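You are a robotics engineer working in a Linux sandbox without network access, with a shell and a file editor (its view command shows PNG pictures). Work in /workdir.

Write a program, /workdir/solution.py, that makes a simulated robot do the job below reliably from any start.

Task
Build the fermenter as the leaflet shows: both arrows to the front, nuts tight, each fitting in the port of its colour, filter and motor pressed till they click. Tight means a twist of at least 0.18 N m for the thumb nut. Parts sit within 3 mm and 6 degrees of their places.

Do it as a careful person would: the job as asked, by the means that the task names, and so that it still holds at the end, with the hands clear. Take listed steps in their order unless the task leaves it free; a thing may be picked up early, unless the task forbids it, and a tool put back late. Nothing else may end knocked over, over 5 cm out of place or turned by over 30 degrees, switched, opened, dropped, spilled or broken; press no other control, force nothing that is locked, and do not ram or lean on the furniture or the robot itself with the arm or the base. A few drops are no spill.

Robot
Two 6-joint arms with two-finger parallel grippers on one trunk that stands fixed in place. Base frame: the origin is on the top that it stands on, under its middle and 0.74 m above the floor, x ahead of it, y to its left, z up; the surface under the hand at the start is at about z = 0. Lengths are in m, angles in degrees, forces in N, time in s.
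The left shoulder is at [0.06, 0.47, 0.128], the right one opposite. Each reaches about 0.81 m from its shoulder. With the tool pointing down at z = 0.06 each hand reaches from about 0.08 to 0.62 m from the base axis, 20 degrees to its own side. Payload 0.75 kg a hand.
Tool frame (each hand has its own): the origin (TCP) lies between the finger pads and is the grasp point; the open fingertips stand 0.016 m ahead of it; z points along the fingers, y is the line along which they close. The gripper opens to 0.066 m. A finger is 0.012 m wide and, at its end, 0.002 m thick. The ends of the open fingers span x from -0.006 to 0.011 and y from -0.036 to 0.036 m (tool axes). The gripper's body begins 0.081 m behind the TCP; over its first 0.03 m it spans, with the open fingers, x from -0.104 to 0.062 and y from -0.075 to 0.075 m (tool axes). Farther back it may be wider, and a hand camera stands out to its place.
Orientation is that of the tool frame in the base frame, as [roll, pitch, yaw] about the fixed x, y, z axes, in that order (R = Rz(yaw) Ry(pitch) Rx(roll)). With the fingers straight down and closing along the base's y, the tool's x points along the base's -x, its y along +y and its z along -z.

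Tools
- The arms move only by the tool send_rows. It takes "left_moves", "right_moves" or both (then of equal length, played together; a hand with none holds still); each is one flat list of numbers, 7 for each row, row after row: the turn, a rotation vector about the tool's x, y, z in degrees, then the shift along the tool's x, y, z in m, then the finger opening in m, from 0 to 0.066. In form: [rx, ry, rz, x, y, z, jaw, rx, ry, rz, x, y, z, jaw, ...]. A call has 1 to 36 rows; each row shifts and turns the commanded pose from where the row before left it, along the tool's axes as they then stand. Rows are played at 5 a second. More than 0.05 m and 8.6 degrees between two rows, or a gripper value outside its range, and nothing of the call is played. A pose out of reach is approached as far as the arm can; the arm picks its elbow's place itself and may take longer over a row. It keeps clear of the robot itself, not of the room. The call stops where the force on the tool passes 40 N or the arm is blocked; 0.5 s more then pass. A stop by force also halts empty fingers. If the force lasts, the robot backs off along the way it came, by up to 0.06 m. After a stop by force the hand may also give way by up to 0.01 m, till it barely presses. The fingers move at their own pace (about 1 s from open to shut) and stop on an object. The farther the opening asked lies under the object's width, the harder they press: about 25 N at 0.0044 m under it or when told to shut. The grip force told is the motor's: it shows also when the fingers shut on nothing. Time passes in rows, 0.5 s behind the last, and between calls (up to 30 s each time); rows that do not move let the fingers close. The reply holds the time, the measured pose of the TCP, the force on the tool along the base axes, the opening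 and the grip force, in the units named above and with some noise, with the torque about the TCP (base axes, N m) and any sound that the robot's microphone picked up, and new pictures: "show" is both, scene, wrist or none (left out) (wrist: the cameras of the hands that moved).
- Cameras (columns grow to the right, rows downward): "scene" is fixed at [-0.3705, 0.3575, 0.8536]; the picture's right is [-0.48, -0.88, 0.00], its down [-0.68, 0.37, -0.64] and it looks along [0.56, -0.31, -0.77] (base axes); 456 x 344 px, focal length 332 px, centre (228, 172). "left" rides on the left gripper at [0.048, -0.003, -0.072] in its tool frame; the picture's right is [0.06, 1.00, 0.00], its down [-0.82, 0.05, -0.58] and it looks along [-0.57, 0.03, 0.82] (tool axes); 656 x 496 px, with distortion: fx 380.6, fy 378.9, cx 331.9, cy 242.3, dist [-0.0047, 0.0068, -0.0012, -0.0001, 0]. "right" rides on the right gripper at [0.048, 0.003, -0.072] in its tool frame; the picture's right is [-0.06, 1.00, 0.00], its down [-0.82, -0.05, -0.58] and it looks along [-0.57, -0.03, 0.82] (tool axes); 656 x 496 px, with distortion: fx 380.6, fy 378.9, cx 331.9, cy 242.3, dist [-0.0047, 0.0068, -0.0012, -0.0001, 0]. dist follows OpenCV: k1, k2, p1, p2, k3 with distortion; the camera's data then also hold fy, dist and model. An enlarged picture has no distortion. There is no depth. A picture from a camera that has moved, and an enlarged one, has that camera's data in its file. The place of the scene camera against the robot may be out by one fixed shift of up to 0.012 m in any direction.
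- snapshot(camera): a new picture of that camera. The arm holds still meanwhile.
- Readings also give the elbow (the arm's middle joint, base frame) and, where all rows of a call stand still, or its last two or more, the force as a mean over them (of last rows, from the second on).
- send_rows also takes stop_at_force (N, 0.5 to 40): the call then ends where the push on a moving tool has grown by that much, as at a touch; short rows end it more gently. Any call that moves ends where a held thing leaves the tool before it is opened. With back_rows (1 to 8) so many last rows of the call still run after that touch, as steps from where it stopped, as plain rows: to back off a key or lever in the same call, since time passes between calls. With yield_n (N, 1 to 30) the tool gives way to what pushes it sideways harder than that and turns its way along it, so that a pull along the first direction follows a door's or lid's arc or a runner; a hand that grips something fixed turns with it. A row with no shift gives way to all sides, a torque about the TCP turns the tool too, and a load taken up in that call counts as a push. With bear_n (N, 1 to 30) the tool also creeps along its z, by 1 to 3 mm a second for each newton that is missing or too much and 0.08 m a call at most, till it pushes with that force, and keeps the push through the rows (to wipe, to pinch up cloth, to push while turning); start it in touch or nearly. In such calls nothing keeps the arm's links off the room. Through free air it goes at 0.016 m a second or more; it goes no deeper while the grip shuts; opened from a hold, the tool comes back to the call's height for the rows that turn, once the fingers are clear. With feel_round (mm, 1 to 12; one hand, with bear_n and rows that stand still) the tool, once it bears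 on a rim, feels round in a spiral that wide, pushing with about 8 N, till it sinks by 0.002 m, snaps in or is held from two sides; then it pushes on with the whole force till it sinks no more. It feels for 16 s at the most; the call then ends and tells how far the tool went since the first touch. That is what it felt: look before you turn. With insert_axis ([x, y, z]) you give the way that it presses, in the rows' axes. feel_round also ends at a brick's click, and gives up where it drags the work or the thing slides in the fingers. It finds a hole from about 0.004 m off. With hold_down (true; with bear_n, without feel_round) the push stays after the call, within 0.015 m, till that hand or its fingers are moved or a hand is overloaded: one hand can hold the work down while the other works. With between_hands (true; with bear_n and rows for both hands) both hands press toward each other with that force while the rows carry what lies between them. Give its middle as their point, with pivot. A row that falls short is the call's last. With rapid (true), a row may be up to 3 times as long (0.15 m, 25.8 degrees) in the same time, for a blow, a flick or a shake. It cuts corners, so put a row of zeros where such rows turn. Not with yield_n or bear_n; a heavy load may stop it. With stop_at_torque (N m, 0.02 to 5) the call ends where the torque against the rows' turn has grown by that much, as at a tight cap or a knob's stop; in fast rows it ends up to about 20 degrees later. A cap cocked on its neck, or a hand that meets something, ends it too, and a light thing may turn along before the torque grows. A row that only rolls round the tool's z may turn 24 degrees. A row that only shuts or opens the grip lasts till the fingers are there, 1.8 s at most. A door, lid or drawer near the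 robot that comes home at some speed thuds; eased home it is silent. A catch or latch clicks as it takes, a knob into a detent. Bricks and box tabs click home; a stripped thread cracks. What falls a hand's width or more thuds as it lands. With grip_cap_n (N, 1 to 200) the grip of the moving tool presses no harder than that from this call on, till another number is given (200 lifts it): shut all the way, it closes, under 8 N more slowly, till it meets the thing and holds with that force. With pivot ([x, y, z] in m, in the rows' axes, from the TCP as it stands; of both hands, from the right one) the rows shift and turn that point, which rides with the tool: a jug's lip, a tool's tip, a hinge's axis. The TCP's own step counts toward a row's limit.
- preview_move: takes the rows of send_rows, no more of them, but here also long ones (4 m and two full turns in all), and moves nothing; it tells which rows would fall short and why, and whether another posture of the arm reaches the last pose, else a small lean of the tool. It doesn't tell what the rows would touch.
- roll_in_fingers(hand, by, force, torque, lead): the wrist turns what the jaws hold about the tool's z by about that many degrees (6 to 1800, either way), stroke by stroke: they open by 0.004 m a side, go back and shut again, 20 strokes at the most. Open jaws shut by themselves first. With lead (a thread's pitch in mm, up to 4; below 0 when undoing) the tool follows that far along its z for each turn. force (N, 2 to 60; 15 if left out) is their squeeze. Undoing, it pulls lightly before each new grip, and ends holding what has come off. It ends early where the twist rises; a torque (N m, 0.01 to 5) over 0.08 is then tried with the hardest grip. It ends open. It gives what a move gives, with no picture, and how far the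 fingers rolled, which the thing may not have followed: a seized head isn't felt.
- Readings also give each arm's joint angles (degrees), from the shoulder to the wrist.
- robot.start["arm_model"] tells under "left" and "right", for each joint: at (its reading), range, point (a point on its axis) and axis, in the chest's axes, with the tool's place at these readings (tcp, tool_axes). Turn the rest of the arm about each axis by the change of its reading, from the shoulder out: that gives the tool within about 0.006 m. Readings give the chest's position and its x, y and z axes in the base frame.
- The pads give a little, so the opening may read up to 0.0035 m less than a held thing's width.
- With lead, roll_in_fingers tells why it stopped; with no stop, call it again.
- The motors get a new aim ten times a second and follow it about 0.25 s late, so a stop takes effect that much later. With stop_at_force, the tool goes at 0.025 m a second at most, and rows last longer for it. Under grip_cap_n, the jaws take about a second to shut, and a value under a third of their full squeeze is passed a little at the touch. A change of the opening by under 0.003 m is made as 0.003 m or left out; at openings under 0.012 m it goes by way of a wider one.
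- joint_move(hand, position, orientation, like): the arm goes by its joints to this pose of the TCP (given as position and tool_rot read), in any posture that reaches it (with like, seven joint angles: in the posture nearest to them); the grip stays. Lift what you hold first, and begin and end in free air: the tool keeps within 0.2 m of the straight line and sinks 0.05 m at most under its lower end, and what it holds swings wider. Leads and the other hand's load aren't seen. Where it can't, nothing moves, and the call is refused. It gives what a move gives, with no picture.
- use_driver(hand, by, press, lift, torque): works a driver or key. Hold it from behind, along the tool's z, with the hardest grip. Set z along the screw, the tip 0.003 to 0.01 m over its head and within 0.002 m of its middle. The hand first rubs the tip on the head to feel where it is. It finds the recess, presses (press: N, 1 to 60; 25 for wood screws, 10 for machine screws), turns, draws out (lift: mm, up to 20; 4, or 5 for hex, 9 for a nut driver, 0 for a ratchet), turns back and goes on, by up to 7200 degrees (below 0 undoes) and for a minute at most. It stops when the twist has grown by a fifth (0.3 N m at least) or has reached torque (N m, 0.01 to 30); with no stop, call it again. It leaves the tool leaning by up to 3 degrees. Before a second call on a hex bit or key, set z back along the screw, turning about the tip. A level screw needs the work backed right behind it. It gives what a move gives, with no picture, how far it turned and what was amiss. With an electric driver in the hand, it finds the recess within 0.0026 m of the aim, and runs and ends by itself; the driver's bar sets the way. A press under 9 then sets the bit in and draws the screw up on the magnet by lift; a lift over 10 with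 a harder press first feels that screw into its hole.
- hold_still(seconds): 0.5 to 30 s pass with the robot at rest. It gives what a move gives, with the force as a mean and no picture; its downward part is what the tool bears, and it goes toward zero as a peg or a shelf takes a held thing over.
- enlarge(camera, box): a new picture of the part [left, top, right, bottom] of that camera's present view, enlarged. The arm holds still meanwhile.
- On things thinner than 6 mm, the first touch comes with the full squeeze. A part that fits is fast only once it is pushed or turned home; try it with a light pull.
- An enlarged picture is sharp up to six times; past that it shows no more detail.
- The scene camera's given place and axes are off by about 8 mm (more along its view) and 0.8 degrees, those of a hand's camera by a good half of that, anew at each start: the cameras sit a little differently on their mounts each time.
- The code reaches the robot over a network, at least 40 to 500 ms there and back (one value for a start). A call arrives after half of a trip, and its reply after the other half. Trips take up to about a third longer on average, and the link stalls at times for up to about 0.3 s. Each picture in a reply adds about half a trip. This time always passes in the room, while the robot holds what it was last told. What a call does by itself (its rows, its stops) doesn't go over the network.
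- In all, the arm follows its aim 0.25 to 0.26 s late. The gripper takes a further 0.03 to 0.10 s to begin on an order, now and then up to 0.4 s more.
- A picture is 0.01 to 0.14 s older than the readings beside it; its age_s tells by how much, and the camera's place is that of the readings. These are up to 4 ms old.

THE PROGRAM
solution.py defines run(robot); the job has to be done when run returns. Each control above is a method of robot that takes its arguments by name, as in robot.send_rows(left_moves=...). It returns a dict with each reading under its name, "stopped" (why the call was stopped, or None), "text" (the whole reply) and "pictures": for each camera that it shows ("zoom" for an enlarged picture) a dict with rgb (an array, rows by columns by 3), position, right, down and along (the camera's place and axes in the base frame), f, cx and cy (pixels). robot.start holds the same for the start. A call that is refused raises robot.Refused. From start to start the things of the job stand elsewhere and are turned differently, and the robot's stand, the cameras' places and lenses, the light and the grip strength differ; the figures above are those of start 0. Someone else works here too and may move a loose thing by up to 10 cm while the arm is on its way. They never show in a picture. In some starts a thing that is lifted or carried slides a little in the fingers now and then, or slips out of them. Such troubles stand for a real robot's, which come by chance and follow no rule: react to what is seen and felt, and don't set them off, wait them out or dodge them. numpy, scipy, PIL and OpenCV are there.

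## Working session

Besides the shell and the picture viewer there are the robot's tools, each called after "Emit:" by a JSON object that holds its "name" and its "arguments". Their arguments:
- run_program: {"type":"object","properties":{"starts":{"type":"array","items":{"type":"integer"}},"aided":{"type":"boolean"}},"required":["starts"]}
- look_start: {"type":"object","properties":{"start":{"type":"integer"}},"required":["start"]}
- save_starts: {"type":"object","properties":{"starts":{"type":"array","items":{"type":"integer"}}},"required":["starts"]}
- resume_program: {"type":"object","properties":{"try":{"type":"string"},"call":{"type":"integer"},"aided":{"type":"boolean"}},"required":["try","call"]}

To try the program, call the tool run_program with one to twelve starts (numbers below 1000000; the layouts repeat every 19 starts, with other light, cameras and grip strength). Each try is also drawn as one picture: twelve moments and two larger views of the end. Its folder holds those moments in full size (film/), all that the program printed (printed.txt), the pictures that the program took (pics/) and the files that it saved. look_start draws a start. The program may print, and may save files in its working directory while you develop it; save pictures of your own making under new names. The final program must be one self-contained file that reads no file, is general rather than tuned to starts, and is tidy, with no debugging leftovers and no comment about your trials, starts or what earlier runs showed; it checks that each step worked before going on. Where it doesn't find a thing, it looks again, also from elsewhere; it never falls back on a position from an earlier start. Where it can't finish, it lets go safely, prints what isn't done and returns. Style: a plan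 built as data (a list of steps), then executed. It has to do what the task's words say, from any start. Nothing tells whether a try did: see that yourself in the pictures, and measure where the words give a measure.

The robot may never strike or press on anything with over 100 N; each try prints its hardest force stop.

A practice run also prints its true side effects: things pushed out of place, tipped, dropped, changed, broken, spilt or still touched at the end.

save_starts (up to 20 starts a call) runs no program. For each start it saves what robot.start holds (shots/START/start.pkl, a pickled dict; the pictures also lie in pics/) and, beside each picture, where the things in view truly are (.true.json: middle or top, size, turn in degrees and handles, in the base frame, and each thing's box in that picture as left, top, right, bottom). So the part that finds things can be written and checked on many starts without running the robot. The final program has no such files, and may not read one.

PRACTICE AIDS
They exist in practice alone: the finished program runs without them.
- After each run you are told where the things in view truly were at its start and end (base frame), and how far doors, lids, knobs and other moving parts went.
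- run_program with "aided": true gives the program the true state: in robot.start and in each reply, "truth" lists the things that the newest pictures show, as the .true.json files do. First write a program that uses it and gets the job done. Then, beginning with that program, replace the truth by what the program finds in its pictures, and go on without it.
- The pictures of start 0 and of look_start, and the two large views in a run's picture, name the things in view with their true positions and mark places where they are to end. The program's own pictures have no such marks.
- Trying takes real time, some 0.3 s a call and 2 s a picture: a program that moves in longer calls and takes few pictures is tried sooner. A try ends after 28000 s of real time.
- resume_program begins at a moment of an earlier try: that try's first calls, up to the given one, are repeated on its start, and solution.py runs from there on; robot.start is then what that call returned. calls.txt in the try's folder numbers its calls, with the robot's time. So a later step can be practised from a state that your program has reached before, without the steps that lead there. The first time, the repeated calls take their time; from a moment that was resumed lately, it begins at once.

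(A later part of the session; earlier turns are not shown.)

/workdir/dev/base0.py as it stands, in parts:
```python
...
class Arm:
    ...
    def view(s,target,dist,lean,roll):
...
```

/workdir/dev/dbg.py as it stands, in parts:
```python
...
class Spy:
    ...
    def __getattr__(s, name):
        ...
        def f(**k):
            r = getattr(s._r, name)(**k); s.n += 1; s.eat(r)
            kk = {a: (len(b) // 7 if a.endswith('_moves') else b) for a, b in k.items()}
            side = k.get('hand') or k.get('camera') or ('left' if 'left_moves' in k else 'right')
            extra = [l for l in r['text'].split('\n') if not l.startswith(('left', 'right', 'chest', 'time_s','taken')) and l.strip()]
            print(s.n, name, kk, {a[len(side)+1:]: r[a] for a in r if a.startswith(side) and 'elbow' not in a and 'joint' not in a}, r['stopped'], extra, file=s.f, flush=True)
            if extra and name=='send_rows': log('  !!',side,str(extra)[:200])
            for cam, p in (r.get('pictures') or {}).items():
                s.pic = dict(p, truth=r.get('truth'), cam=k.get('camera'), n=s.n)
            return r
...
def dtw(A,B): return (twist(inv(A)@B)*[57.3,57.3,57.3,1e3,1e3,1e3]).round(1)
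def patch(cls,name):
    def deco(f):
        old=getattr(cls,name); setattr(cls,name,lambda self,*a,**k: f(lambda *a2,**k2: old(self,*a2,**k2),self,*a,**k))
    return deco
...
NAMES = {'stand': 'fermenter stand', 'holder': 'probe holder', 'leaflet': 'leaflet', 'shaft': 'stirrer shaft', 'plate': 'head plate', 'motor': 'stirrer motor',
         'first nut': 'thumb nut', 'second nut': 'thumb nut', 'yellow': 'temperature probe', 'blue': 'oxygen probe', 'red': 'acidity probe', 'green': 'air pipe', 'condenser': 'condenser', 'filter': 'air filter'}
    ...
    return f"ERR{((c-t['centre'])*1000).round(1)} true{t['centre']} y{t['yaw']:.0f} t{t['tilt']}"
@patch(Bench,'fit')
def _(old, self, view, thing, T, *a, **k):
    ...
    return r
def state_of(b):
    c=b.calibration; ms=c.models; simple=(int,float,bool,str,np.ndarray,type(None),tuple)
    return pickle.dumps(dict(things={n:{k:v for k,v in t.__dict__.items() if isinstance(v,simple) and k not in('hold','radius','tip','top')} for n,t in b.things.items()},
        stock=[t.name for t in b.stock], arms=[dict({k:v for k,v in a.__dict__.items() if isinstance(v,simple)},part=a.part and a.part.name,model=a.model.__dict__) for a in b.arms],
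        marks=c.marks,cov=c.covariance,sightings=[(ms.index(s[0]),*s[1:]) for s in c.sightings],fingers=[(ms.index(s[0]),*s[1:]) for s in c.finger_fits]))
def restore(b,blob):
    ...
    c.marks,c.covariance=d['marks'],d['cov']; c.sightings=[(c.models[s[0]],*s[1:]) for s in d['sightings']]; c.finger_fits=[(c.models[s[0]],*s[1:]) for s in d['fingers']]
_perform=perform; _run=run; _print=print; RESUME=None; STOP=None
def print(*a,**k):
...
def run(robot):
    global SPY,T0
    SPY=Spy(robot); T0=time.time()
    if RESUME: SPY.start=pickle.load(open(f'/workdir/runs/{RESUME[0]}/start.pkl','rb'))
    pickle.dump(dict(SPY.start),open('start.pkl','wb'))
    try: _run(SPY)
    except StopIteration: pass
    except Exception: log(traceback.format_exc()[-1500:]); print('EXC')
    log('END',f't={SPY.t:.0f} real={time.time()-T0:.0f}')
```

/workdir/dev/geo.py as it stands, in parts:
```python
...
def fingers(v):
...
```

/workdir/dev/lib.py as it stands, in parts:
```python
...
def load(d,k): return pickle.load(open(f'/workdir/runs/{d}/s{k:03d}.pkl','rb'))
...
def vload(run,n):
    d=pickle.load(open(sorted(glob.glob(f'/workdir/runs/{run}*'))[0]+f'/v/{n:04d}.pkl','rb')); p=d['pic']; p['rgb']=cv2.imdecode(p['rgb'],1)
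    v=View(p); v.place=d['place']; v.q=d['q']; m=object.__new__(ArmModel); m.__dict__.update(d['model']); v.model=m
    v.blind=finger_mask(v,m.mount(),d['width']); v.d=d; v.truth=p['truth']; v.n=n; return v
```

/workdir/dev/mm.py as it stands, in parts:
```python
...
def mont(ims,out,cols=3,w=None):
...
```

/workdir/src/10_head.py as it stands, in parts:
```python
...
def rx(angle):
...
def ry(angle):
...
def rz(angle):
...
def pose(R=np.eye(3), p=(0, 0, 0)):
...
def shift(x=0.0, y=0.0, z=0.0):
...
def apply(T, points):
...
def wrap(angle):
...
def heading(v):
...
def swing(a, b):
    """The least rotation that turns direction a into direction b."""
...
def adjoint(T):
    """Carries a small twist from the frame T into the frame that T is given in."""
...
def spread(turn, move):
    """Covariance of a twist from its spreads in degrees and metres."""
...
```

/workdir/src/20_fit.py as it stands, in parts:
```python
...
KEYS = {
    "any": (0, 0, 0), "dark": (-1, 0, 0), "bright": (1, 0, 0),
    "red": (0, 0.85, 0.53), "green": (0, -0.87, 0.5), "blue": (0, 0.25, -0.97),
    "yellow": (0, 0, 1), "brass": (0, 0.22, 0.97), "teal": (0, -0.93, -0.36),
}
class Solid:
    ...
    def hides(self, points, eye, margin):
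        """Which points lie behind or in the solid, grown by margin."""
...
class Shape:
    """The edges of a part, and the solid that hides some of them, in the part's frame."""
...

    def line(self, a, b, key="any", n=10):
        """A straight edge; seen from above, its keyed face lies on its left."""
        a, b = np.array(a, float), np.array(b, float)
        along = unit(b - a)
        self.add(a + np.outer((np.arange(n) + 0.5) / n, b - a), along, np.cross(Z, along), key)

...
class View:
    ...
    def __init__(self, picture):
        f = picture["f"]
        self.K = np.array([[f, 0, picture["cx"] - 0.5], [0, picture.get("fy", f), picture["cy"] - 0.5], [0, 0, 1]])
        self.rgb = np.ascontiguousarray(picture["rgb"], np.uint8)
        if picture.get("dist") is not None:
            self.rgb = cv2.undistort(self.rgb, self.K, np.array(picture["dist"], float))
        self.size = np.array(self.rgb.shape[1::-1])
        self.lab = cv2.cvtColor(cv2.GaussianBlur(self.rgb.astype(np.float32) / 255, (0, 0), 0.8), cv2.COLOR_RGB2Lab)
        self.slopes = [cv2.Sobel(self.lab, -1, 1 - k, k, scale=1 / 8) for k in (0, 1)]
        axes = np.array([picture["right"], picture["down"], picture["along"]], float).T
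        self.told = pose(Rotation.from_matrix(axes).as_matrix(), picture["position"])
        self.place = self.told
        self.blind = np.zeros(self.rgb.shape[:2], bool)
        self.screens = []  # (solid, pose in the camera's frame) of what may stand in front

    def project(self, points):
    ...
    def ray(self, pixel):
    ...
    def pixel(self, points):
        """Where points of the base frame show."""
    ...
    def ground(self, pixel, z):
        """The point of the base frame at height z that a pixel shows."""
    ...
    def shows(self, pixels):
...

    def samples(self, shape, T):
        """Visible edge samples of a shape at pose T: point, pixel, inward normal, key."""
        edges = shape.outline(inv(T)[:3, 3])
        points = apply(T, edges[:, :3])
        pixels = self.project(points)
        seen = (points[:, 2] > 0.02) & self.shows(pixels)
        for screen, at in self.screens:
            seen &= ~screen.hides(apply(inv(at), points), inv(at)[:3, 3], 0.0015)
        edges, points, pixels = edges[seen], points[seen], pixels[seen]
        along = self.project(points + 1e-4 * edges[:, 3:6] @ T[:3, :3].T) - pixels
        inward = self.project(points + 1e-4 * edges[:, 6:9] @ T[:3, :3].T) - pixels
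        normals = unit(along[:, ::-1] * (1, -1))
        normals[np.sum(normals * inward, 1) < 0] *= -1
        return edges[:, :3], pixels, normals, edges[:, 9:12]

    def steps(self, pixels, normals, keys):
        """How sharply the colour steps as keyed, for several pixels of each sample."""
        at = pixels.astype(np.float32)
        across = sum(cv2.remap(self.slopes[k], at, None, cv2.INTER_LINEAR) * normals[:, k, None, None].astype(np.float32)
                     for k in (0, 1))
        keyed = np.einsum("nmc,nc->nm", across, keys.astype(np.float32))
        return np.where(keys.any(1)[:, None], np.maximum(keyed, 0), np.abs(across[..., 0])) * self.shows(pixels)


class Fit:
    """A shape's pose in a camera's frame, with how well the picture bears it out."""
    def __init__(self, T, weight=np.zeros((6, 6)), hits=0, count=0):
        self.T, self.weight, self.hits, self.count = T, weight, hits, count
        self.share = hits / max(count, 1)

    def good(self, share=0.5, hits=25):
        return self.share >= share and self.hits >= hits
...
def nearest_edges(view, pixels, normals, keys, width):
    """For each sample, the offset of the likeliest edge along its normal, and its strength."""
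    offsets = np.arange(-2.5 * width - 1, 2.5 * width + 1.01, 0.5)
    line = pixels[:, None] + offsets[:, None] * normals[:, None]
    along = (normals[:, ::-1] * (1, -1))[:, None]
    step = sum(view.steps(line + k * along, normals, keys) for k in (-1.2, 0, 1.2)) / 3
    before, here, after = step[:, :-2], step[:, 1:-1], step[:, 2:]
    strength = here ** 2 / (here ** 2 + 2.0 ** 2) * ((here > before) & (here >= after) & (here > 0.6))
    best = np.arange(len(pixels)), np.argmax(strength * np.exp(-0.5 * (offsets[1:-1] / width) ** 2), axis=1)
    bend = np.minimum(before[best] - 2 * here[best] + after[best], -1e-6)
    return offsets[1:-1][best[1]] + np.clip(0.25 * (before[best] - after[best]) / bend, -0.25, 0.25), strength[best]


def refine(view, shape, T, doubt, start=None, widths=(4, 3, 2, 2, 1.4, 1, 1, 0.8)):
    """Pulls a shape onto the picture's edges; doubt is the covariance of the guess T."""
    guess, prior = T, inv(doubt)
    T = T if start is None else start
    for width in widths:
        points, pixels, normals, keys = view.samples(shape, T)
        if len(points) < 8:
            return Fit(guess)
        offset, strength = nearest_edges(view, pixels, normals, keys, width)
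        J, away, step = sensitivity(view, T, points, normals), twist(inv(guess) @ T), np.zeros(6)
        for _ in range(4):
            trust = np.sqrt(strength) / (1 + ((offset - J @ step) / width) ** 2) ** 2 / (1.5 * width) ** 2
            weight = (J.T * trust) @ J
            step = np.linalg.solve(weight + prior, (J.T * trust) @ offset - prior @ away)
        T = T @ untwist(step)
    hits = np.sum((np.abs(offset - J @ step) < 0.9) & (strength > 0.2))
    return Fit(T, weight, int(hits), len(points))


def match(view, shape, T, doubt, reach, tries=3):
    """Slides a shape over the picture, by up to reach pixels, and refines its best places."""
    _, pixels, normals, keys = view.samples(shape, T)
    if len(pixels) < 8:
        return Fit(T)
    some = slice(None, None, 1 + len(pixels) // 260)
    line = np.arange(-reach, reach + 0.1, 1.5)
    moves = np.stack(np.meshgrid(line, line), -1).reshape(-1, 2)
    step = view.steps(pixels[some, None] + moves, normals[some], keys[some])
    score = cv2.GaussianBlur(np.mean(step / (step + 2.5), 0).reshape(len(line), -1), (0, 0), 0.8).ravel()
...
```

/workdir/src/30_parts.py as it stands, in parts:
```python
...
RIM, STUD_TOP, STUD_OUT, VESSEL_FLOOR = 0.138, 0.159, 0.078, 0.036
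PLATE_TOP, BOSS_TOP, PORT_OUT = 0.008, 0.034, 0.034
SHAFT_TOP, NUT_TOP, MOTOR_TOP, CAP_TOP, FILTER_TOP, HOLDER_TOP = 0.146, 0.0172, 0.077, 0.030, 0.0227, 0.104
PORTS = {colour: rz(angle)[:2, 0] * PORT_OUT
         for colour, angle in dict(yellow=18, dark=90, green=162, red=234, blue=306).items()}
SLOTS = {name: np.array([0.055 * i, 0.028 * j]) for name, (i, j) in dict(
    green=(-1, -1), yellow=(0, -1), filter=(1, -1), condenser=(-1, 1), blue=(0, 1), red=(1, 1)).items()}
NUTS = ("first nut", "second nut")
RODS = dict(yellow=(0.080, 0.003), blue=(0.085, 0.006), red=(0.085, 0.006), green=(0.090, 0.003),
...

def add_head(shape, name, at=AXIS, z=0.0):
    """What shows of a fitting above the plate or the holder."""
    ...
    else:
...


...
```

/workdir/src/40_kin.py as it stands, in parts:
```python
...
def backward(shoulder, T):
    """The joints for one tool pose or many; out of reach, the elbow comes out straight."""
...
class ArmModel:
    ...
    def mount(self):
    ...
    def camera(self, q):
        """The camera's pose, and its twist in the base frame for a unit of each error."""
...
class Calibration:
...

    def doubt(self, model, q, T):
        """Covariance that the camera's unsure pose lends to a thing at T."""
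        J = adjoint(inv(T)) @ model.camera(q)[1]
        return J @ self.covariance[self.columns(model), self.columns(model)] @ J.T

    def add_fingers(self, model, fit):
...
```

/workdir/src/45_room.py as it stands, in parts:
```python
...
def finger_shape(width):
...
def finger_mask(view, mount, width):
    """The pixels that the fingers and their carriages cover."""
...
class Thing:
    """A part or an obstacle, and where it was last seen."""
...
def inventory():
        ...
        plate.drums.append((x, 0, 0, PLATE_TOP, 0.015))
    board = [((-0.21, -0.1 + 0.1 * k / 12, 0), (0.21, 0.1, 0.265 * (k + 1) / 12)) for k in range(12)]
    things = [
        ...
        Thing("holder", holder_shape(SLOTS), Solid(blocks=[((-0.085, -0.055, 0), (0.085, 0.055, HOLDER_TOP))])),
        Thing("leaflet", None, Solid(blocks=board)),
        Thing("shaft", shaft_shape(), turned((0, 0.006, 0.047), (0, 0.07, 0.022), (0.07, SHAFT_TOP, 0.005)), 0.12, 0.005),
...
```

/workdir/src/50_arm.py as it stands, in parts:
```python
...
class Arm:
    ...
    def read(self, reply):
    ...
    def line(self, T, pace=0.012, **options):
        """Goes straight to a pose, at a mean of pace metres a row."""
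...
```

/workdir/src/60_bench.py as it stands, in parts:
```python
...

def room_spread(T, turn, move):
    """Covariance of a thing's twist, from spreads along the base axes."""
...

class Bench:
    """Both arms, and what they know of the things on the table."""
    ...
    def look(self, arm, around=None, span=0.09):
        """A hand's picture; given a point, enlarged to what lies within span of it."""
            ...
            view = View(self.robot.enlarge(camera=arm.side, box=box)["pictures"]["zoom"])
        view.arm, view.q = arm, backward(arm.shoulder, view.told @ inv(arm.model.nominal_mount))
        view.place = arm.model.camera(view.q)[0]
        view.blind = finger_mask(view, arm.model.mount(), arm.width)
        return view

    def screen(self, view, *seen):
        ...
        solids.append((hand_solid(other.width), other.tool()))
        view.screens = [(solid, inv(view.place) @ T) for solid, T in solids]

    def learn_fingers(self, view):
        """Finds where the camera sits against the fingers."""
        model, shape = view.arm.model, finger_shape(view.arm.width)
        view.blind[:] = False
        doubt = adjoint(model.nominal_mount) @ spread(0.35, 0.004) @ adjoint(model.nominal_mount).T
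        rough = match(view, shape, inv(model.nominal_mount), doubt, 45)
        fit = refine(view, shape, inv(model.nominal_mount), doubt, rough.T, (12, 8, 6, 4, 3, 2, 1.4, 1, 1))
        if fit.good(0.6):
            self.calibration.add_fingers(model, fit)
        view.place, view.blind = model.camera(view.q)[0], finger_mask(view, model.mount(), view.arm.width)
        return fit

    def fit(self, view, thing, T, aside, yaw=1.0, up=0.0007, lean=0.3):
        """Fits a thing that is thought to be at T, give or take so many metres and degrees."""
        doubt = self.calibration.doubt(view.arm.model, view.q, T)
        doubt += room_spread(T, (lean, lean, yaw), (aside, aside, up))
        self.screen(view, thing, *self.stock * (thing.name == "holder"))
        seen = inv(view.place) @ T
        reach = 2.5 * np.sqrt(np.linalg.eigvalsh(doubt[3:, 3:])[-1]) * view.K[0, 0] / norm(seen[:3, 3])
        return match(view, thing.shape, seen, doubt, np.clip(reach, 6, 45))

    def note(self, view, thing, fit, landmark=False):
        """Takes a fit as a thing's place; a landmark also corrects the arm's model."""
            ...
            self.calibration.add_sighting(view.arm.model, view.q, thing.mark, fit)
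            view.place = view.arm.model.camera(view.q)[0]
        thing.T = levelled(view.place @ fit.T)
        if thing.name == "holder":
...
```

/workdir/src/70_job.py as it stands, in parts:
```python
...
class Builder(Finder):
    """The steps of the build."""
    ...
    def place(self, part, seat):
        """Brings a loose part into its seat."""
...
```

```bash
cd /workdir && cat >> dev/lib.py <<'EOF'
_d=open('/workdir/dev/dbg.py').read()
for _a,_b in (('def fmt','def patch'),('NAMES =','@patch(Bench,\'fit\')'),('def state_of','_perform=')): exec(_d[_d.index(_a):_d.index(_b)])
SPY=types.SimpleNamespace(last_truth=None)
def rdir(run): return sorted(glob.glob(f'/workdir/runs/{run}' + ('' if 'start' in run else '*')))[0]
def bench(run): return Builder(types.SimpleNamespace(start=pickle.load(open(rdir(run)+'/start.pkl','rb'))))
def vids(run): return [int(f[-8:-4]) for f in sorted(glob.glob(rdir(run)+'/v/*.pkl'))]
def vload(run,n,b=None,state=True):
    b=b or bench(run); d=pickle.load(open(rdir(run)+f'/v/{n:04d}.pkl','rb')); p=d['pic']; p['rgb']=cv2.imdecode(p['rgb'],1)
    s=pickle.loads(d['state'])
    if state: restore(b,d['state'])
    else:
        for a,x in zip(b.arms,s['arms']): a.q,a.width=x['q'],x['width']
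    arm=b.arms[d['side']=='right']; b.robot.snapshot=lambda camera:{'pictures':{camera:p}}
    v=b.look(arm); v.truth=p['truth']; v.n=n; v.b=b; return v
EOF
cat > /tmp/t3.py <<'EOF'
exec(open('/workdir/dev/lib.py').read())
ims=[]
for run in ('021_start8','021_start18','021_start4'):
    ids=vids(run); b=vload(run,ids[-1]).b
    for n in ids[:2]:
        v=vload(run,n,b,False); t=[t for t in v.truth if t['name']=='leaflet'][0]; T=pose(rz(t['yaw']),(*t['centre'][:2],0))
        X_,Z_=np.meshgrid(np.arange(-0.24,0.24,0.0008),np.arange(0.28,-0.02,-0.0008))
        P=apply(T,np.stack([X_,-0.0965*(1-Z_/0.265),Z_],-1)); im=cv2.remap(v.rgb[:,:,::-1].copy(),v.pixel(P).astype(np.float32),None,cv2.INTER_LINEAR)
        for x in np.arange(-0.2,0.21,0.1): cv2.line(im,(int((x+.24)/.0008),365),(int((x+.24)/.0008),375),(0,0,255))
        for z in np.arange(0,0.28,0.05): cv2.line(im,(0,int((.28-z)/.0008)),(20,int((.28-z)/.0008)),(0,0,255))
        ims.append(im)
mont(ims,'/workdir/out/m.png',3,600)
EOF
python /tmp/t3.py; grep -h "fit" runs/021*/log.txt | awk '{split($5,a,"/"); printf "%s%s:%.2f ", $3,substr($4,1,1),a[1]/a[2]; if(NR%8==0) print ""}'
```

```text
rs:0.67 rs:0.81 rh:0.88 rh:0.89 ls:0.73 ls:0.91 lp:0.98 lp:0.99 
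rs:0.32 rs:0.38 rh:0.87 rh:0.86 ls:0.70 ls:0.67 lp:0.99 lp:0.99 
rs:0.74 rs:0.79 rh:0.90 rh:0.96 ls:0.66 ls:0.94 lp:0.99 lp:0.99 
rs:0.75 rs:0.86 rh:0.89 rh:0.91 ls:0.83 ls:0.90 lp:0.98 lp:0.98 
rs:0.72 rs:0.81 rh:0.90 rh:0.93 ls:0.88 ls:0.86 lp:0.99 lp:0.98 
rs:0.75 rs:0.89 rh:0.90 rh:0.89 ls:0.84 ls:0.90 lp:0.98 lp:0.99 
rs:0.36 rs:0.25 rh:0.86 rh:0.87 ls:0.29 ls:0.94 lp:0.98 lp:1.00 
rs:0.82 rs:0.77 rh:0.91 rh:0.90 ls:0.34 ls:0.53 lp:1.00 lp:0.99 
```

View /workdir/out/m.png

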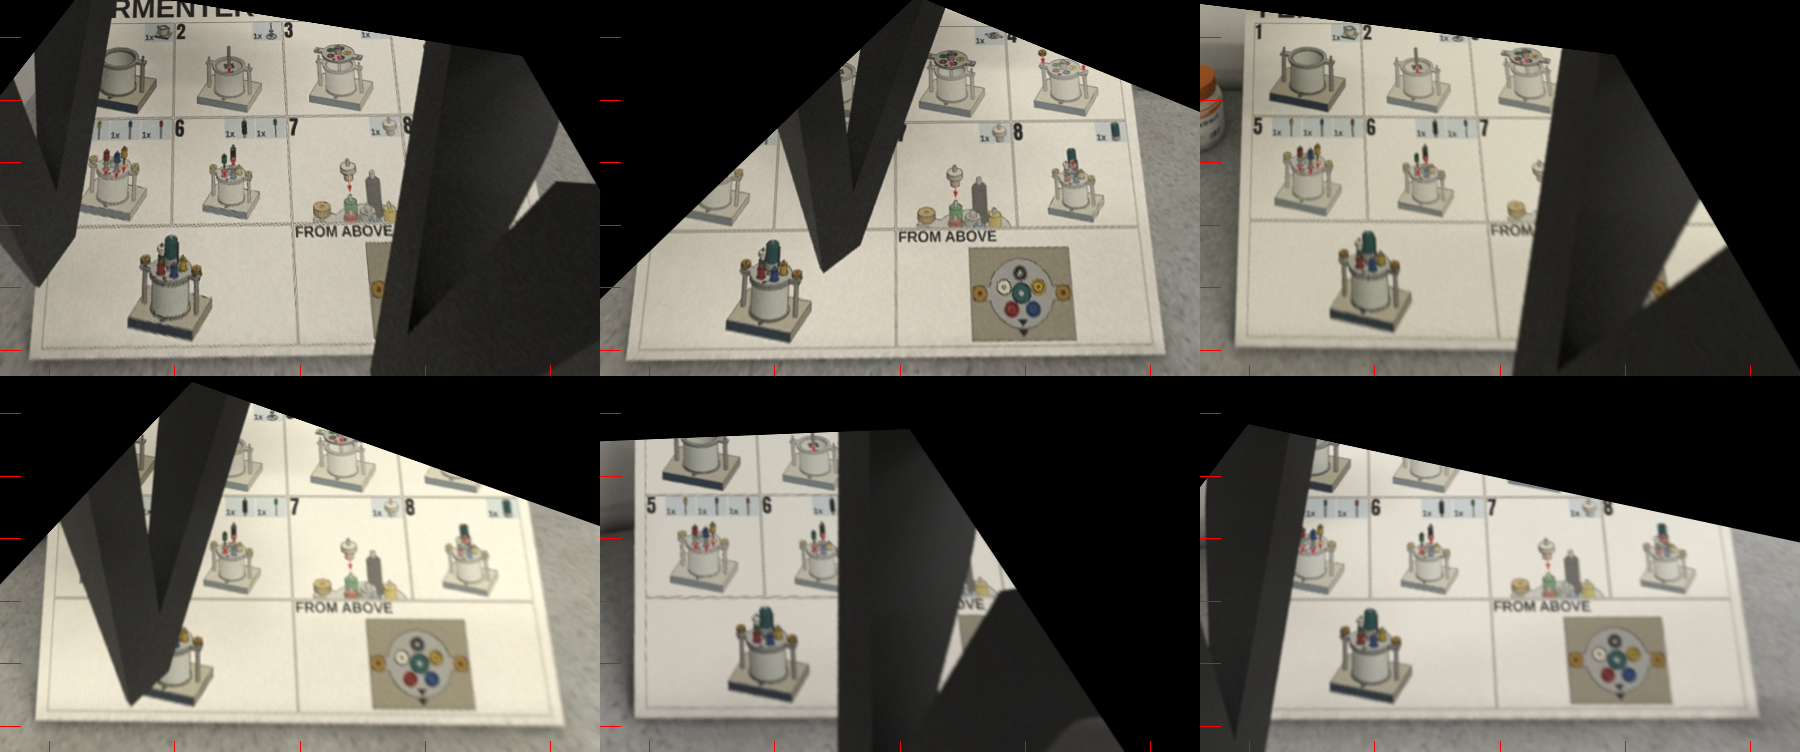

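```bash
cd /workdir && sed -i "s/np.stack(\[X_,-0.0965\*(1-Z_\/0.265),Z_\],-1)/np.stack([X_,-0.0965+Z_*np.sin(np.radians(28)),0.002+Z_*np.cos(np.radians(28))],-1)/; s/,'021_start18','021_start4')/,)/; s/3,600/2,600/" /tmp/t3.py && python /tmp/t3.py
```

```text
(no output)
```

View /workdir/out/m.png

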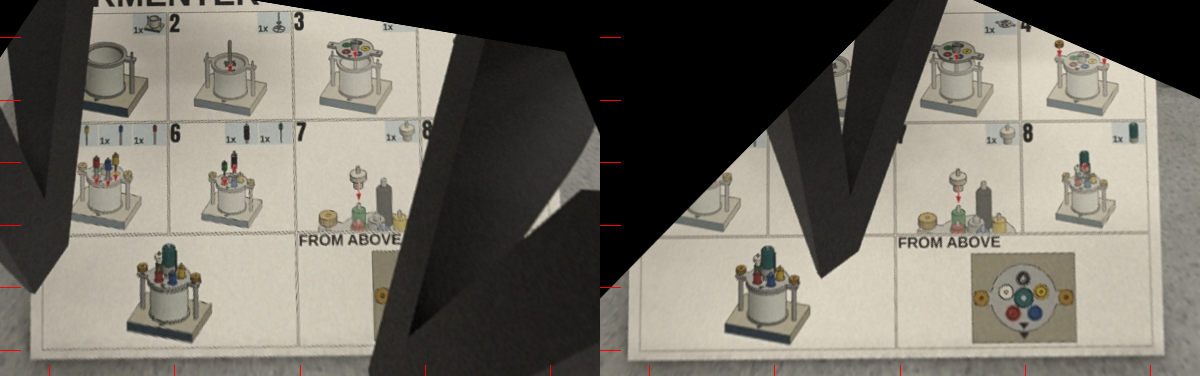

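```bash
cd /workdir && python - <<'EOF'
s=open('src/10_head.py').read()
s=s.rstrip('\n')+'''


def carry(T, covariance):
    """A twist's covariance, carried from the frame T into the frame that T is given in."""
    return adjoint(T) @ covariance @ adjoint(T).T


'''
open('src/10_head.py','w').write(s)

s=open('src/20_fit.py').read()
s=s.replace('''        self.slopes = [cv2.Sobel(self.lab, -1, 1 - k, k, scale=1 / 8) for k in (0, 1)]
''','''        self.fine = [cv2.Sobel(self.lab, -1, 1 - k, k, scale=1 / 8) for k in (0, 1)]
        self.coarse = [cv2.GaussianBlur(slope, (0, 0), 1.5) for slope in self.fine]
''')
s=s.replace('''    def steps(self, pixels, normals, keys):''','''    def steps(self, slopes, pixels, normals, keys):''').replace("cv2.remap(self.slopes[k]","cv2.remap(slopes[k]")
s=s.replace("view.steps(line + k","view.steps(view.fine, line + k")
s=s.replace('''        self.share = hits / max(count, 1)
''','''        self.share = hits / max(count, 1)
        self.merit = hits * self.share ** 2
''')
s=s.replace('''def refine(view, shape, T, doubt, start=None, widths=(4, 3, 2, 2, 1.4, 1, 1, 0.8)):
    """Pulls a shape onto the picture's edges; doubt is the covariance of the guess T."""
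    guess, prior = T, inv(doubt)
    T = T if start is None else start
''','''def refine(view, shape, guess, doubt, T, widths=(6, 4, 3, 2, 2, 1.4, 1, 1, 0.8)):
    """Pulls a shape from T onto the picture's edges; doubt is the guess's covariance in the camera's frame."""
    prior = inv(carry(inv(guess), doubt))
''')
a=s.index('def match(')
s=s[:a]+'''def match(view, shape, guesses, doubt, reach, tries=4):
    """Slides a shape over the picture, up to reach pixels from each guess, and refines its best places."""
    line = 2.5 * np.arange(-round(reach / 2.5), round(reach / 2.5) + 1)
    moves, places = np.stack(np.meshgrid(line, line), -1).reshape(-1, 2), []
    for guess in guesses:
        _, pixels, normals, keys = view.samples(shape, guess)
        if len(pixels) < 8:
            continue
        some, middle = slice(None, None, 1 + len(pixels) // 200), pixels.mean(0)
        step = view.steps(view.coarse, pixels[some, None] + moves, normals[some], keys[some])
        score = (np.mean(step / (step + 1.2), 0) - 0.2) * len(pixels) ** 0.3
        for _ in range(tries):
            move = moves[np.argmax(score)]
            places.append((score.max(), guess, middle, move))
            score[norm(moves - move, axis=1) < 7] = -9
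    fits = [refine(view, shape, guess, doubt, pose(guess, swing(view.ray(at), view.ray(at + move)) @ guess[:3, 3]))
            for score, guess, at, move in sorted(places, key=lambda place: -place[0])[:tries] if score > -9]
    return max(fits, key=lambda fit: fit.merit, default=Fit(guesses[0]))


'''
open('src/20_fit.py','w').write(s)

s=open('src/30_parts.py').read()
s=s.replace('''def add_head(''','''def leaflet_shape():
    shape, sheet = Shape(), pose(rx(61), (0, -0.1, 0.007))
    outline = [(-0.21, 0.28), (-0.21, 0), (0.21, 0), (0.21, 0.28)]
    picture = [(0.06, 0.012), (0.14, 0.012), (0.14, 0.081), (0.06, 0.081), (0.06, 0.012)]
    for corners, key in ((outline, "bright"), (picture, "dark"), ([(0, 0.01), (0, 0.27)], "any"),
                         ([(-0.2, 0.098), (0.2, 0.098)], "any")):
        corners = apply(sheet, np.c_[corners, np.zeros(len(corners))])
        for a, b in zip(corners, corners[1:]):
            shape.line(a, b, key, int(norm(b - a) / 0.006), sheet[:3, 2])
    return shape


def add_head(''')
open('src/30_parts.py','w').write(s)
s=open('src/20_fit.py').read()
s=s.replace('''key="any", n=10):
        """A straight edge; seen from above,''','''key="any", n=10, up=Z):
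        """A straight edge; seen from above,''').replace("along, np.cross(Z, along), key)","along, np.cross(up, along), key)")
open('src/20_fit.py','w').write(s)

s=open('src/45_room.py').read()
s=s.replace('Thing("leaflet", None,','Thing("leaflet", leaflet_shape(),').replace("-0.1 + 0.1 * k / 12, 0), (0.21, 0.1, 0.265 *","-0.105 + 0.14 * k / 8, 0), (0.21, 0.1, 0.27 *").replace("(k + 1) / 12)) for k in range(12)","(k + 1) / 8)) for k in range(8)")
open('src/45_room.py','w').write(s)

s=open('src/40_kin.py').read()
s=s.replace('''    def doubt(self, model, q, T):
        """Covariance that the camera's unsure pose lends to a thing at T."""
        J = adjoint(inv(T)) @ model.camera(q)[1]
''','''    def doubt(self, model, q):
        """Covariance of a camera's pose, in the base frame."""
        J = model.camera(q)[1]
''')
open('src/40_kin.py','w').write(s)

s=open('src/60_bench.py').read()
a=s.index('def room_spread'); b=s.index('class Bench')
s=s[:a]+s[b:]
a=s.index('    def learn_fingers'); b=s.index('    def note(')
s=s[:a]+'''    def learn_fingers(self, view):
        """Finds where the camera sits against the fingers."""
        shape, guess, doubt = finger_shape(view.width), inv(view.arm.model.nominal_mount), spread(0.35, 0.004)
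        view.blind[:], view.screens = False, []
        rough = match(view, shape, [guess], doubt, 45)
        fit = refine(view, shape, guess, doubt, rough.T, (12, 8, 6, 4, 3, 2, 1.4, 1, 1))
        if fit.good(0.6):
            self.calibration.add_fingers(view.arm.model, fit)
        return fit

    def fit(self, view, thing, guesses, aside, yaw=1.0, up=0.0007, lean=0.3, reach=None):
        """Fits a thing that is at one of the guessed poses, give or take so many metres and degrees."""
        self.screen(view, thing, *self.stock * (thing.name == "holder"))
        middle = shift(*np.mean(guesses, 0)[:3] @ (0, 0, thing.top / 2, 1))
        doubt = self.calibration.doubt(view.arm.model, view.q)
        doubt += carry(middle, spread(np.array([lean, lean, yaw]), np.array([aside, aside, up])))
        far = 2.5 * np.sqrt(np.linalg.eigvalsh(carry(inv(middle), doubt)[3:, 3:])[-1])
        reach = reach or np.clip(far * view.K[0, 0] / norm((middle - view.place)[:3, 3]), 6, 60)
        return match(view, thing.shape, inv(view.place) @ np.array(guesses), carry(inv(view.place), doubt), reach)

'''+s[b:]
s=s.replace('''        view.arm, view.q = arm, backward(arm.shoulder, view.told @ inv(arm.model.nominal_mount))
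        view.place = arm.model.camera(view.q)[0]
        view.blind = finger_mask(view, arm.model.mount(), arm.width)
        return view
''','''        view.arm, view.width = arm, arm.width
        view.q = backward(arm.shoulder, view.told @ inv(arm.model.nominal_mount))
        return self.placed(view)

    def placed(self, view):
        """Brings a view's place and blind spots in line with what is now known of its arm."""
        view.place = view.arm.model.camera(view.q)[0]
        view.blind = finger_mask(view, view.arm.model.mount(), view.width)
        return view
''')
s=s.replace('''            view.place = view.arm.model.camera(view.q)[0]
        thing.T''','''            self.placed(view)
        thing.T''')
open('src/60_bench.py','w').write(s)
EOF
cat > src/63_seed.py <<'EOF'

# ------------------------------------------------------------ finding things

CELL = 0.002
TABLE = np.stack(np.meshgrid(np.arange(-0.14, 0.6, CELL), np.arange(-0.7, 0.7, CELL), 0), -1)[:, :, 0]


def plan_view(view, z):
    """A picture's colours on a grid over the table at height z, and which cells it shows."""
    points = apply(inv(view.place), TABLE + z * Z)
    pixels = view.project(points)
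    shown = view.shows(pixels) & (points[..., 2] > 0.02) & (points[..., 2] < 0.75)
    return cv2.remap(view.lab, pixels.astype(np.float32), None, cv2.INTER_LINEAR), shown


def peaks(score, z, least, count):
    cells = np.argwhere((score >= cv2.dilate(score, np.ones((13, 13)))) & (score > least))
    return [TABLE[i, j] + z * Z for i, j in sorted(cells, key=lambda cell: -score[tuple(cell)])[:count]]


def rings(view, z, radii):
    """The likeliest middles of level circles of these radii at height z."""
    lab, shown = plan_view(view, z)
    light = cv2.GaussianBlur(lab[..., 0], (0, 0), 0.7)
    slope = (cv2.Sobel(light, -1, 1, 0) + 1j * cv2.Sobel(light, -1, 0, 1)) / 8
    edges = slope ** 2 / (np.abs(slope) ** 2 + 1.5 ** 2) * cv2.erode(shown.astype(np.uint8), np.ones((5, 5)))
    line = CELL * np.arange(-35, 36)
    out = line + 1j * line[:, None]
    band = sum(np.exp(-0.5 * ((np.abs(out) - radius) / 0.0025) ** 2) for radius in radii)
    ring = band * np.exp(2j * np.angle(out)) / band.sum()
    return peaks(cv2.filter2D(edges.real, -1, ring.real) + cv2.filter2D(edges.imag, -1, ring.imag), z, 0.15, 3)


def blobs(view, z, colour):
    """The likeliest middles of patches of a colour at height z."""
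    lab, shown = plan_view(view, z)
    tint = lab - np.median(view.lab[~view.blind][::50], axis=0)
    along = tint @ KEYS[colour]
    purity = np.maximum(along - norm((tint - along[..., None] * KEYS[colour])[..., 1:], axis=-1), 0) * shown
    return peaks(cv2.GaussianBlur(purity, (0, 0), 4) - cv2.GaussianBlur(purity, (0, 0), 12), z, 2, 8)


def corners(view, z):
    """Poses at the ends of long level edges: x runs along the edge, y points to its brighter side."""
    lines = cv2.createLineSegmentDetector().detect((2.55 * view.lab[..., 0]).astype(np.uint8))[0]
    for ends in np.reshape([] if lines is None else lines, (-1, 2, 2)):
        b, a = view.ground(ends, z)
        if norm(ends[0] - ends[1]) > 50 and view.shows(ends.mean(0)) and 0.06 < norm(b - a) < 0.5:
            yield pose(rz(heading(b - a)), a), pose(rz(heading(b - a)), b)


def spun(rest, tag, point, step):
    """A resting pose, turned all round in steps, with its point tag always at the given point."""
    return [pose(rz(yaw), point * (1, 1, 0)) @ shift(*-apply(rest, tag)[:2]) @ rest for yaw in range(0, 360, step)]


def guesses(view, thing, stock):
    """Groups of poses that a thing may have, going by one feature of a picture each."""
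    name, upright = thing.name, pose()
    if name == "leaflet":
        return [[start @ shift(0.21, 0.1, -0.007), end @ shift(-0.21, 0.1, -0.007)] for start, end in corners(view, 0.007)]
    if name == "stand":
        return [spun(upright, RIM * Z, point, 6)[:30] for point in rings(view, RIM, (0.06, 0.049))]
    if name == "shaft":
        return [[shift(*point[:2])] for point in rings(view, 0.004, (0.047, 0.040))]
    if name == "holder":
        tags = [(upright, (*SLOTS[part.name], HOLDER_TOP + 0.02), COLOURS[part.name], 6) for part in stock[:3]]
    elif name == "plate":
        tags = [(upright, (*PORTS[colour], PLATE_TOP), colour, 8) for colour in ("red", "blue", "green")]
    elif name in NUTS:
        tags = [(upright, 0.012 * Z, "brass", 360)]
    else:
        tags = [(pose(ry(90), thing.radius * Z), 0.05 * Z, COLOURS[name], 8)]
    return [spun(rest, tag, point, step) for rest, tag, colour, step in tags
            for point in blobs(view, apply(rest, tag)[2], colour) if view.sees(point)]

EOF
python - <<'EOF'
s=open('/workdir/src/30_parts.py').read()
s=s.replace('''NUTS = (''','''COLOURS = dict(green="green", yellow="yellow", blue="blue", red="red", condenser="dark", filter="bright", motor="teal")
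NUTS = (''')
s=s.replace("green=(-1, -1), yellow=(0, -1), filter=(1, -1), condenser=(-1, 1), blue=(0, 1), red=(1, 1))","red=(1, 1), blue=(0, 1), green=(-1, -1), yellow=(0, -1), filter=(1, -1), condenser=(-1, 1))")
open('/workdir/src/30_parts.py','w').write(s)
s=open('/workdir/src/20_fit.py').read()
s=s.replace('''    def samples(self''','''    def unhidden(self, points):
        """Which points of the camera's frame show in the picture, with nothing in front."""
        seen = (points[:, 2] > 0.02) & self.shows(self.project(points))
        for screen, into in self.screens:
            seen &= ~screen.hides(apply(into, points), into[:3, 3], 0.0015)
        return seen

    def sees(self, point):
        return self.unhidden(apply(inv(self.place), [point]))[0]

    def samples(self''')
s=s.replace('''        points = apply(T, edges[:, :3])
        pixels = self.project(points)
        seen = (points[:, 2] > 0.02) & self.shows(pixels)
        for screen, at in self.screens:
            seen &= ~screen.hides(apply(inv(at), points), inv(at)[:3, 3], 0.0015)
        edges, points, pixels = edges[seen], points[seen], pixels[seen]
''','''        edges = edges[self.unhidden(apply(T, edges[:, :3]))]
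        points = apply(T, edges[:, :3])
        pixels = self.project(points)
''').replace("# (solid, pose in the camera's frame) of what may stand in front","# solids that may stand in front, each with the camera's pose in its frame")
open('/workdir/src/20_fit.py','w').write(s)
s=open('/workdir/src/60_bench.py').read()
s=s.replace("[(solid, inv(view.place) @ T) for solid, T in solids]","[(solid, inv(T) @ view.place) for solid, T in solids]")
open('/workdir/src/60_bench.py','w').write(s)
EOF
cat > dev/f1.py <<'EOF'
exec(open('/workdir/dev/lib.py').read())
for run in [os.path.basename(d) for p in sys.argv[1].split(',') for d in sorted(glob.glob(f'/workdir/runs/{p}*'))]:
    b=bench(run); vs=[vload(run,n,b,False) for n in vids(run)[:8]]
    print(run,[f'{b.learn_fingers(v).share:.2f}' for v in vs[2::4]])
    for name in sys.argv[2].split(','):
        th=b.things[name]; t0=time.time(); out=[]
        for v in vs:
            b.placed(v); v.screens=[]
            fs=sorted([b.fit(v,th,g,0.006,6,reach=6) for g in guesses(v,th,b.stock)],key=lambda f:-f.merit)
            ts=[t for w in vs for t in w.truth if t['name']==NAMES[name]]
            def right(f):
                T=v.place@f.T; return any(norm(apply(T,th.top/2*Z)[:2]-t['centre'][:2])<0.06 and (name in('shaft',*NUTS) or abs(wrap((heading(T[:3,2 if name=='motor' else 0])-t['yaw'])*(2 if name=='stand' else 1)))<20) for t in ts)
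            good=[f for f in fs if right(f)]; bad=[f for f in fs if not right(f)]
            out.append((f'{good[0].hits}:{good[0].share:.2f}' if good else '-')+(f'({bad[0].hits}:{bad[0].share:.2f})' if bad and bad[0].share>0.4 else ''))
        print(f'  {name:9s}',' '.join(out),f'{time.time()-t0:.1f}s')
EOF
python dev/f1.py 020,021_start1 stand,holder,plate,leaflet,shaft,motor,"first nut"
```

```text
020_start1 ['0.81', '0.74']
  stand     - - 249:0.80 111:0.69 - - 202:0.60 75:0.60 3.9s
  holder    -(32:0.52) - - - 343:0.92 355:0.79 246:0.85 110:0.79 17.9s
  plate     - 375:0.96(46:0.48) 412:0.95 453:0.97 - - 391:0.90 396:0.90 14.1s
  leaflet   -(100:0.59) -(124:0.54) -(66:0.74) -(203:0.88) -(10:0.71) -(138:0.70) -(46:1.00) - 8.3s
  shaft     -(66:0.43) 83:0.55 87:0.76 59:0.59(67:0.44) - -(41:0.41) 70:0.55 -(69:0.45) 1.6s
  motor     - -(71:0.44) -(113:0.72) 146:0.92 - 59:0.77 119:0.78(67:0.43) 105:0.65 1.5s
  first nut 60:0.71 78:0.95(57:0.68) 73:0.88(61:0.73) 71:0.85(49:0.59) -(42:0.50) -(42:0.55) 61:0.72(44:0.52) 56:0.66(40:0.47) 2.4s
021_start10 ['0.78', '0.82']
  stand     - - 240:0.71 - - - 169:0.51 124:0.51 4.3s
  holder    - - - - 107:0.78 391:0.87 230:0.87 102:0.80 12.9s
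  plate     - 353:0.85 438:0.94 440:0.95 - - 374:0.91 387:0.90 10.7s
  leaflet   -(73:0.77) -(46:0.84) -(33:0.63) -(34:0.87) -(16:0.80) -(78:0.50) -(60:1.00) -(21:1.00) 9.3s
  shaft     53:0.50 109:0.68 93:0.93 120:0.94 - - 48:0.43(65:0.43) 75:0.60(71:0.47) 1.6s
  motor     -(73:0.45) - 132:0.76 132:0.79 - -(87:0.56) -(92:0.59) 125:0.74 1.2s
  first nut 59:0.71 61:0.73 73:0.87(39:0.46) 53:0.93(48:0.57) -(19:0.68) -(58:0.69) 17:0.44(56:0.66) 55:0.65(47:0.55) 2.1s
021_start12 ['0.79', '0.79']
  stand     - - 191:0.75 - - - 184:0.54 - 4.0s
  holder    - -(25:0.43) - - 287:0.90(22:0.41) 302:0.81 246:0.91 28:0.52 14.2s
  plate     - 370:0.98 456:0.98 452:0.97 - -(64:0.41) 391:0.96 400:0.95 12.9s
  leaflet   -(54:0.74) 53:0.19(144:0.58) -(85:0.54) -(49:0.55) - -(94:0.66) -(57:1.00) -(169:0.84) 8.5s
  shaft     62:0.50 63:0.42(62:0.41) 114:0.75 66:0.94(67:0.44) - -(56:0.43) 50:0.37 - 1.7s
  motor     - - 87:0.54 -(54:0.47) - 109:0.80(67:0.42) 135:0.85 -(98:0.58) 1.4s
  first nut 69:0.82 80:0.98 65:0.78(38:0.45) 72:0.86(47:0.56) -(52:0.61) -(49:0.58) 17:0.77(60:0.71) 83:0.98(56:0.66) 2.3s
021_start15 ['0.85', '0.81']
  stand     - - 279:0.82 162:0.87 - - 218:0.64 - 3.9s
  holder    - - - - 363:0.90(40:0.56) 368:0.88 329:0.82 226:0.93 16.2s
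  plate     167:1.00 413:0.99 459:0.99 455:0.98 - - 339:0.81 396:0.93 11.5s
  leaflet   -(45:0.98) -(55:0.96) -(105:0.53) -(49:0.74) -(40:0.78) -(51:0.71) -(90:1.00) -(45:0.54) 10.7s
  shaft     - 137:0.91 -(51:0.40) 90:0.98(62:0.41) - - -(65:0.43) -(72:0.48) 2.1s
  motor     - - -(95:0.61) -(88:0.60) - - 103:0.77(63:0.45) 108:0.71 1.6s
  first nut 72:0.87(56:0.68) 75:0.99(55:0.65) 78:0.93(55:0.66) -(51:0.61) -(42:0.50) -(47:0.56) 36:0.77(47:0.56) 61:0.72(50:0.59) 2.6s
021_start18 ['0.82', '0.77']
  stand     - - 233:0.76 108:0.64 - - 264:0.78 - 5.3s
  holder    -(33:0.42) - - - 307:0.84 317:0.86 273:0.90 75:0.85 25.3s
  plate     - 207:0.76 356:0.89 450:0.97 - - 404:0.94 349:0.82 18.7s
  leaflet   -(127:0.64) -(69:0.76) -(58:1.00) -(207:0.88) -(14:0.78) -(102:0.51) -(120:0.56) -(20:1.00) 13.6s
  shaft     38:0.43 116:0.76 79:0.52(53:0.48) 53:0.84(67:0.44) - -(46:0.41) -(59:0.41) -(67:0.44) 2.5s
  motor     - -(54:0.44) 68:0.43 88:0.55 - 112:0.75 123:0.87(72:0.47) 88:0.56(28:0.50) 2.1s
  first nut 64:0.76 76:0.92(43:0.51) 71:0.87(38:0.46) 75:0.88(37:0.44) -(47:0.56) -(53:0.63) 72:0.97(55:0.65) 84:0.99(57:0.67) 3.1s
```

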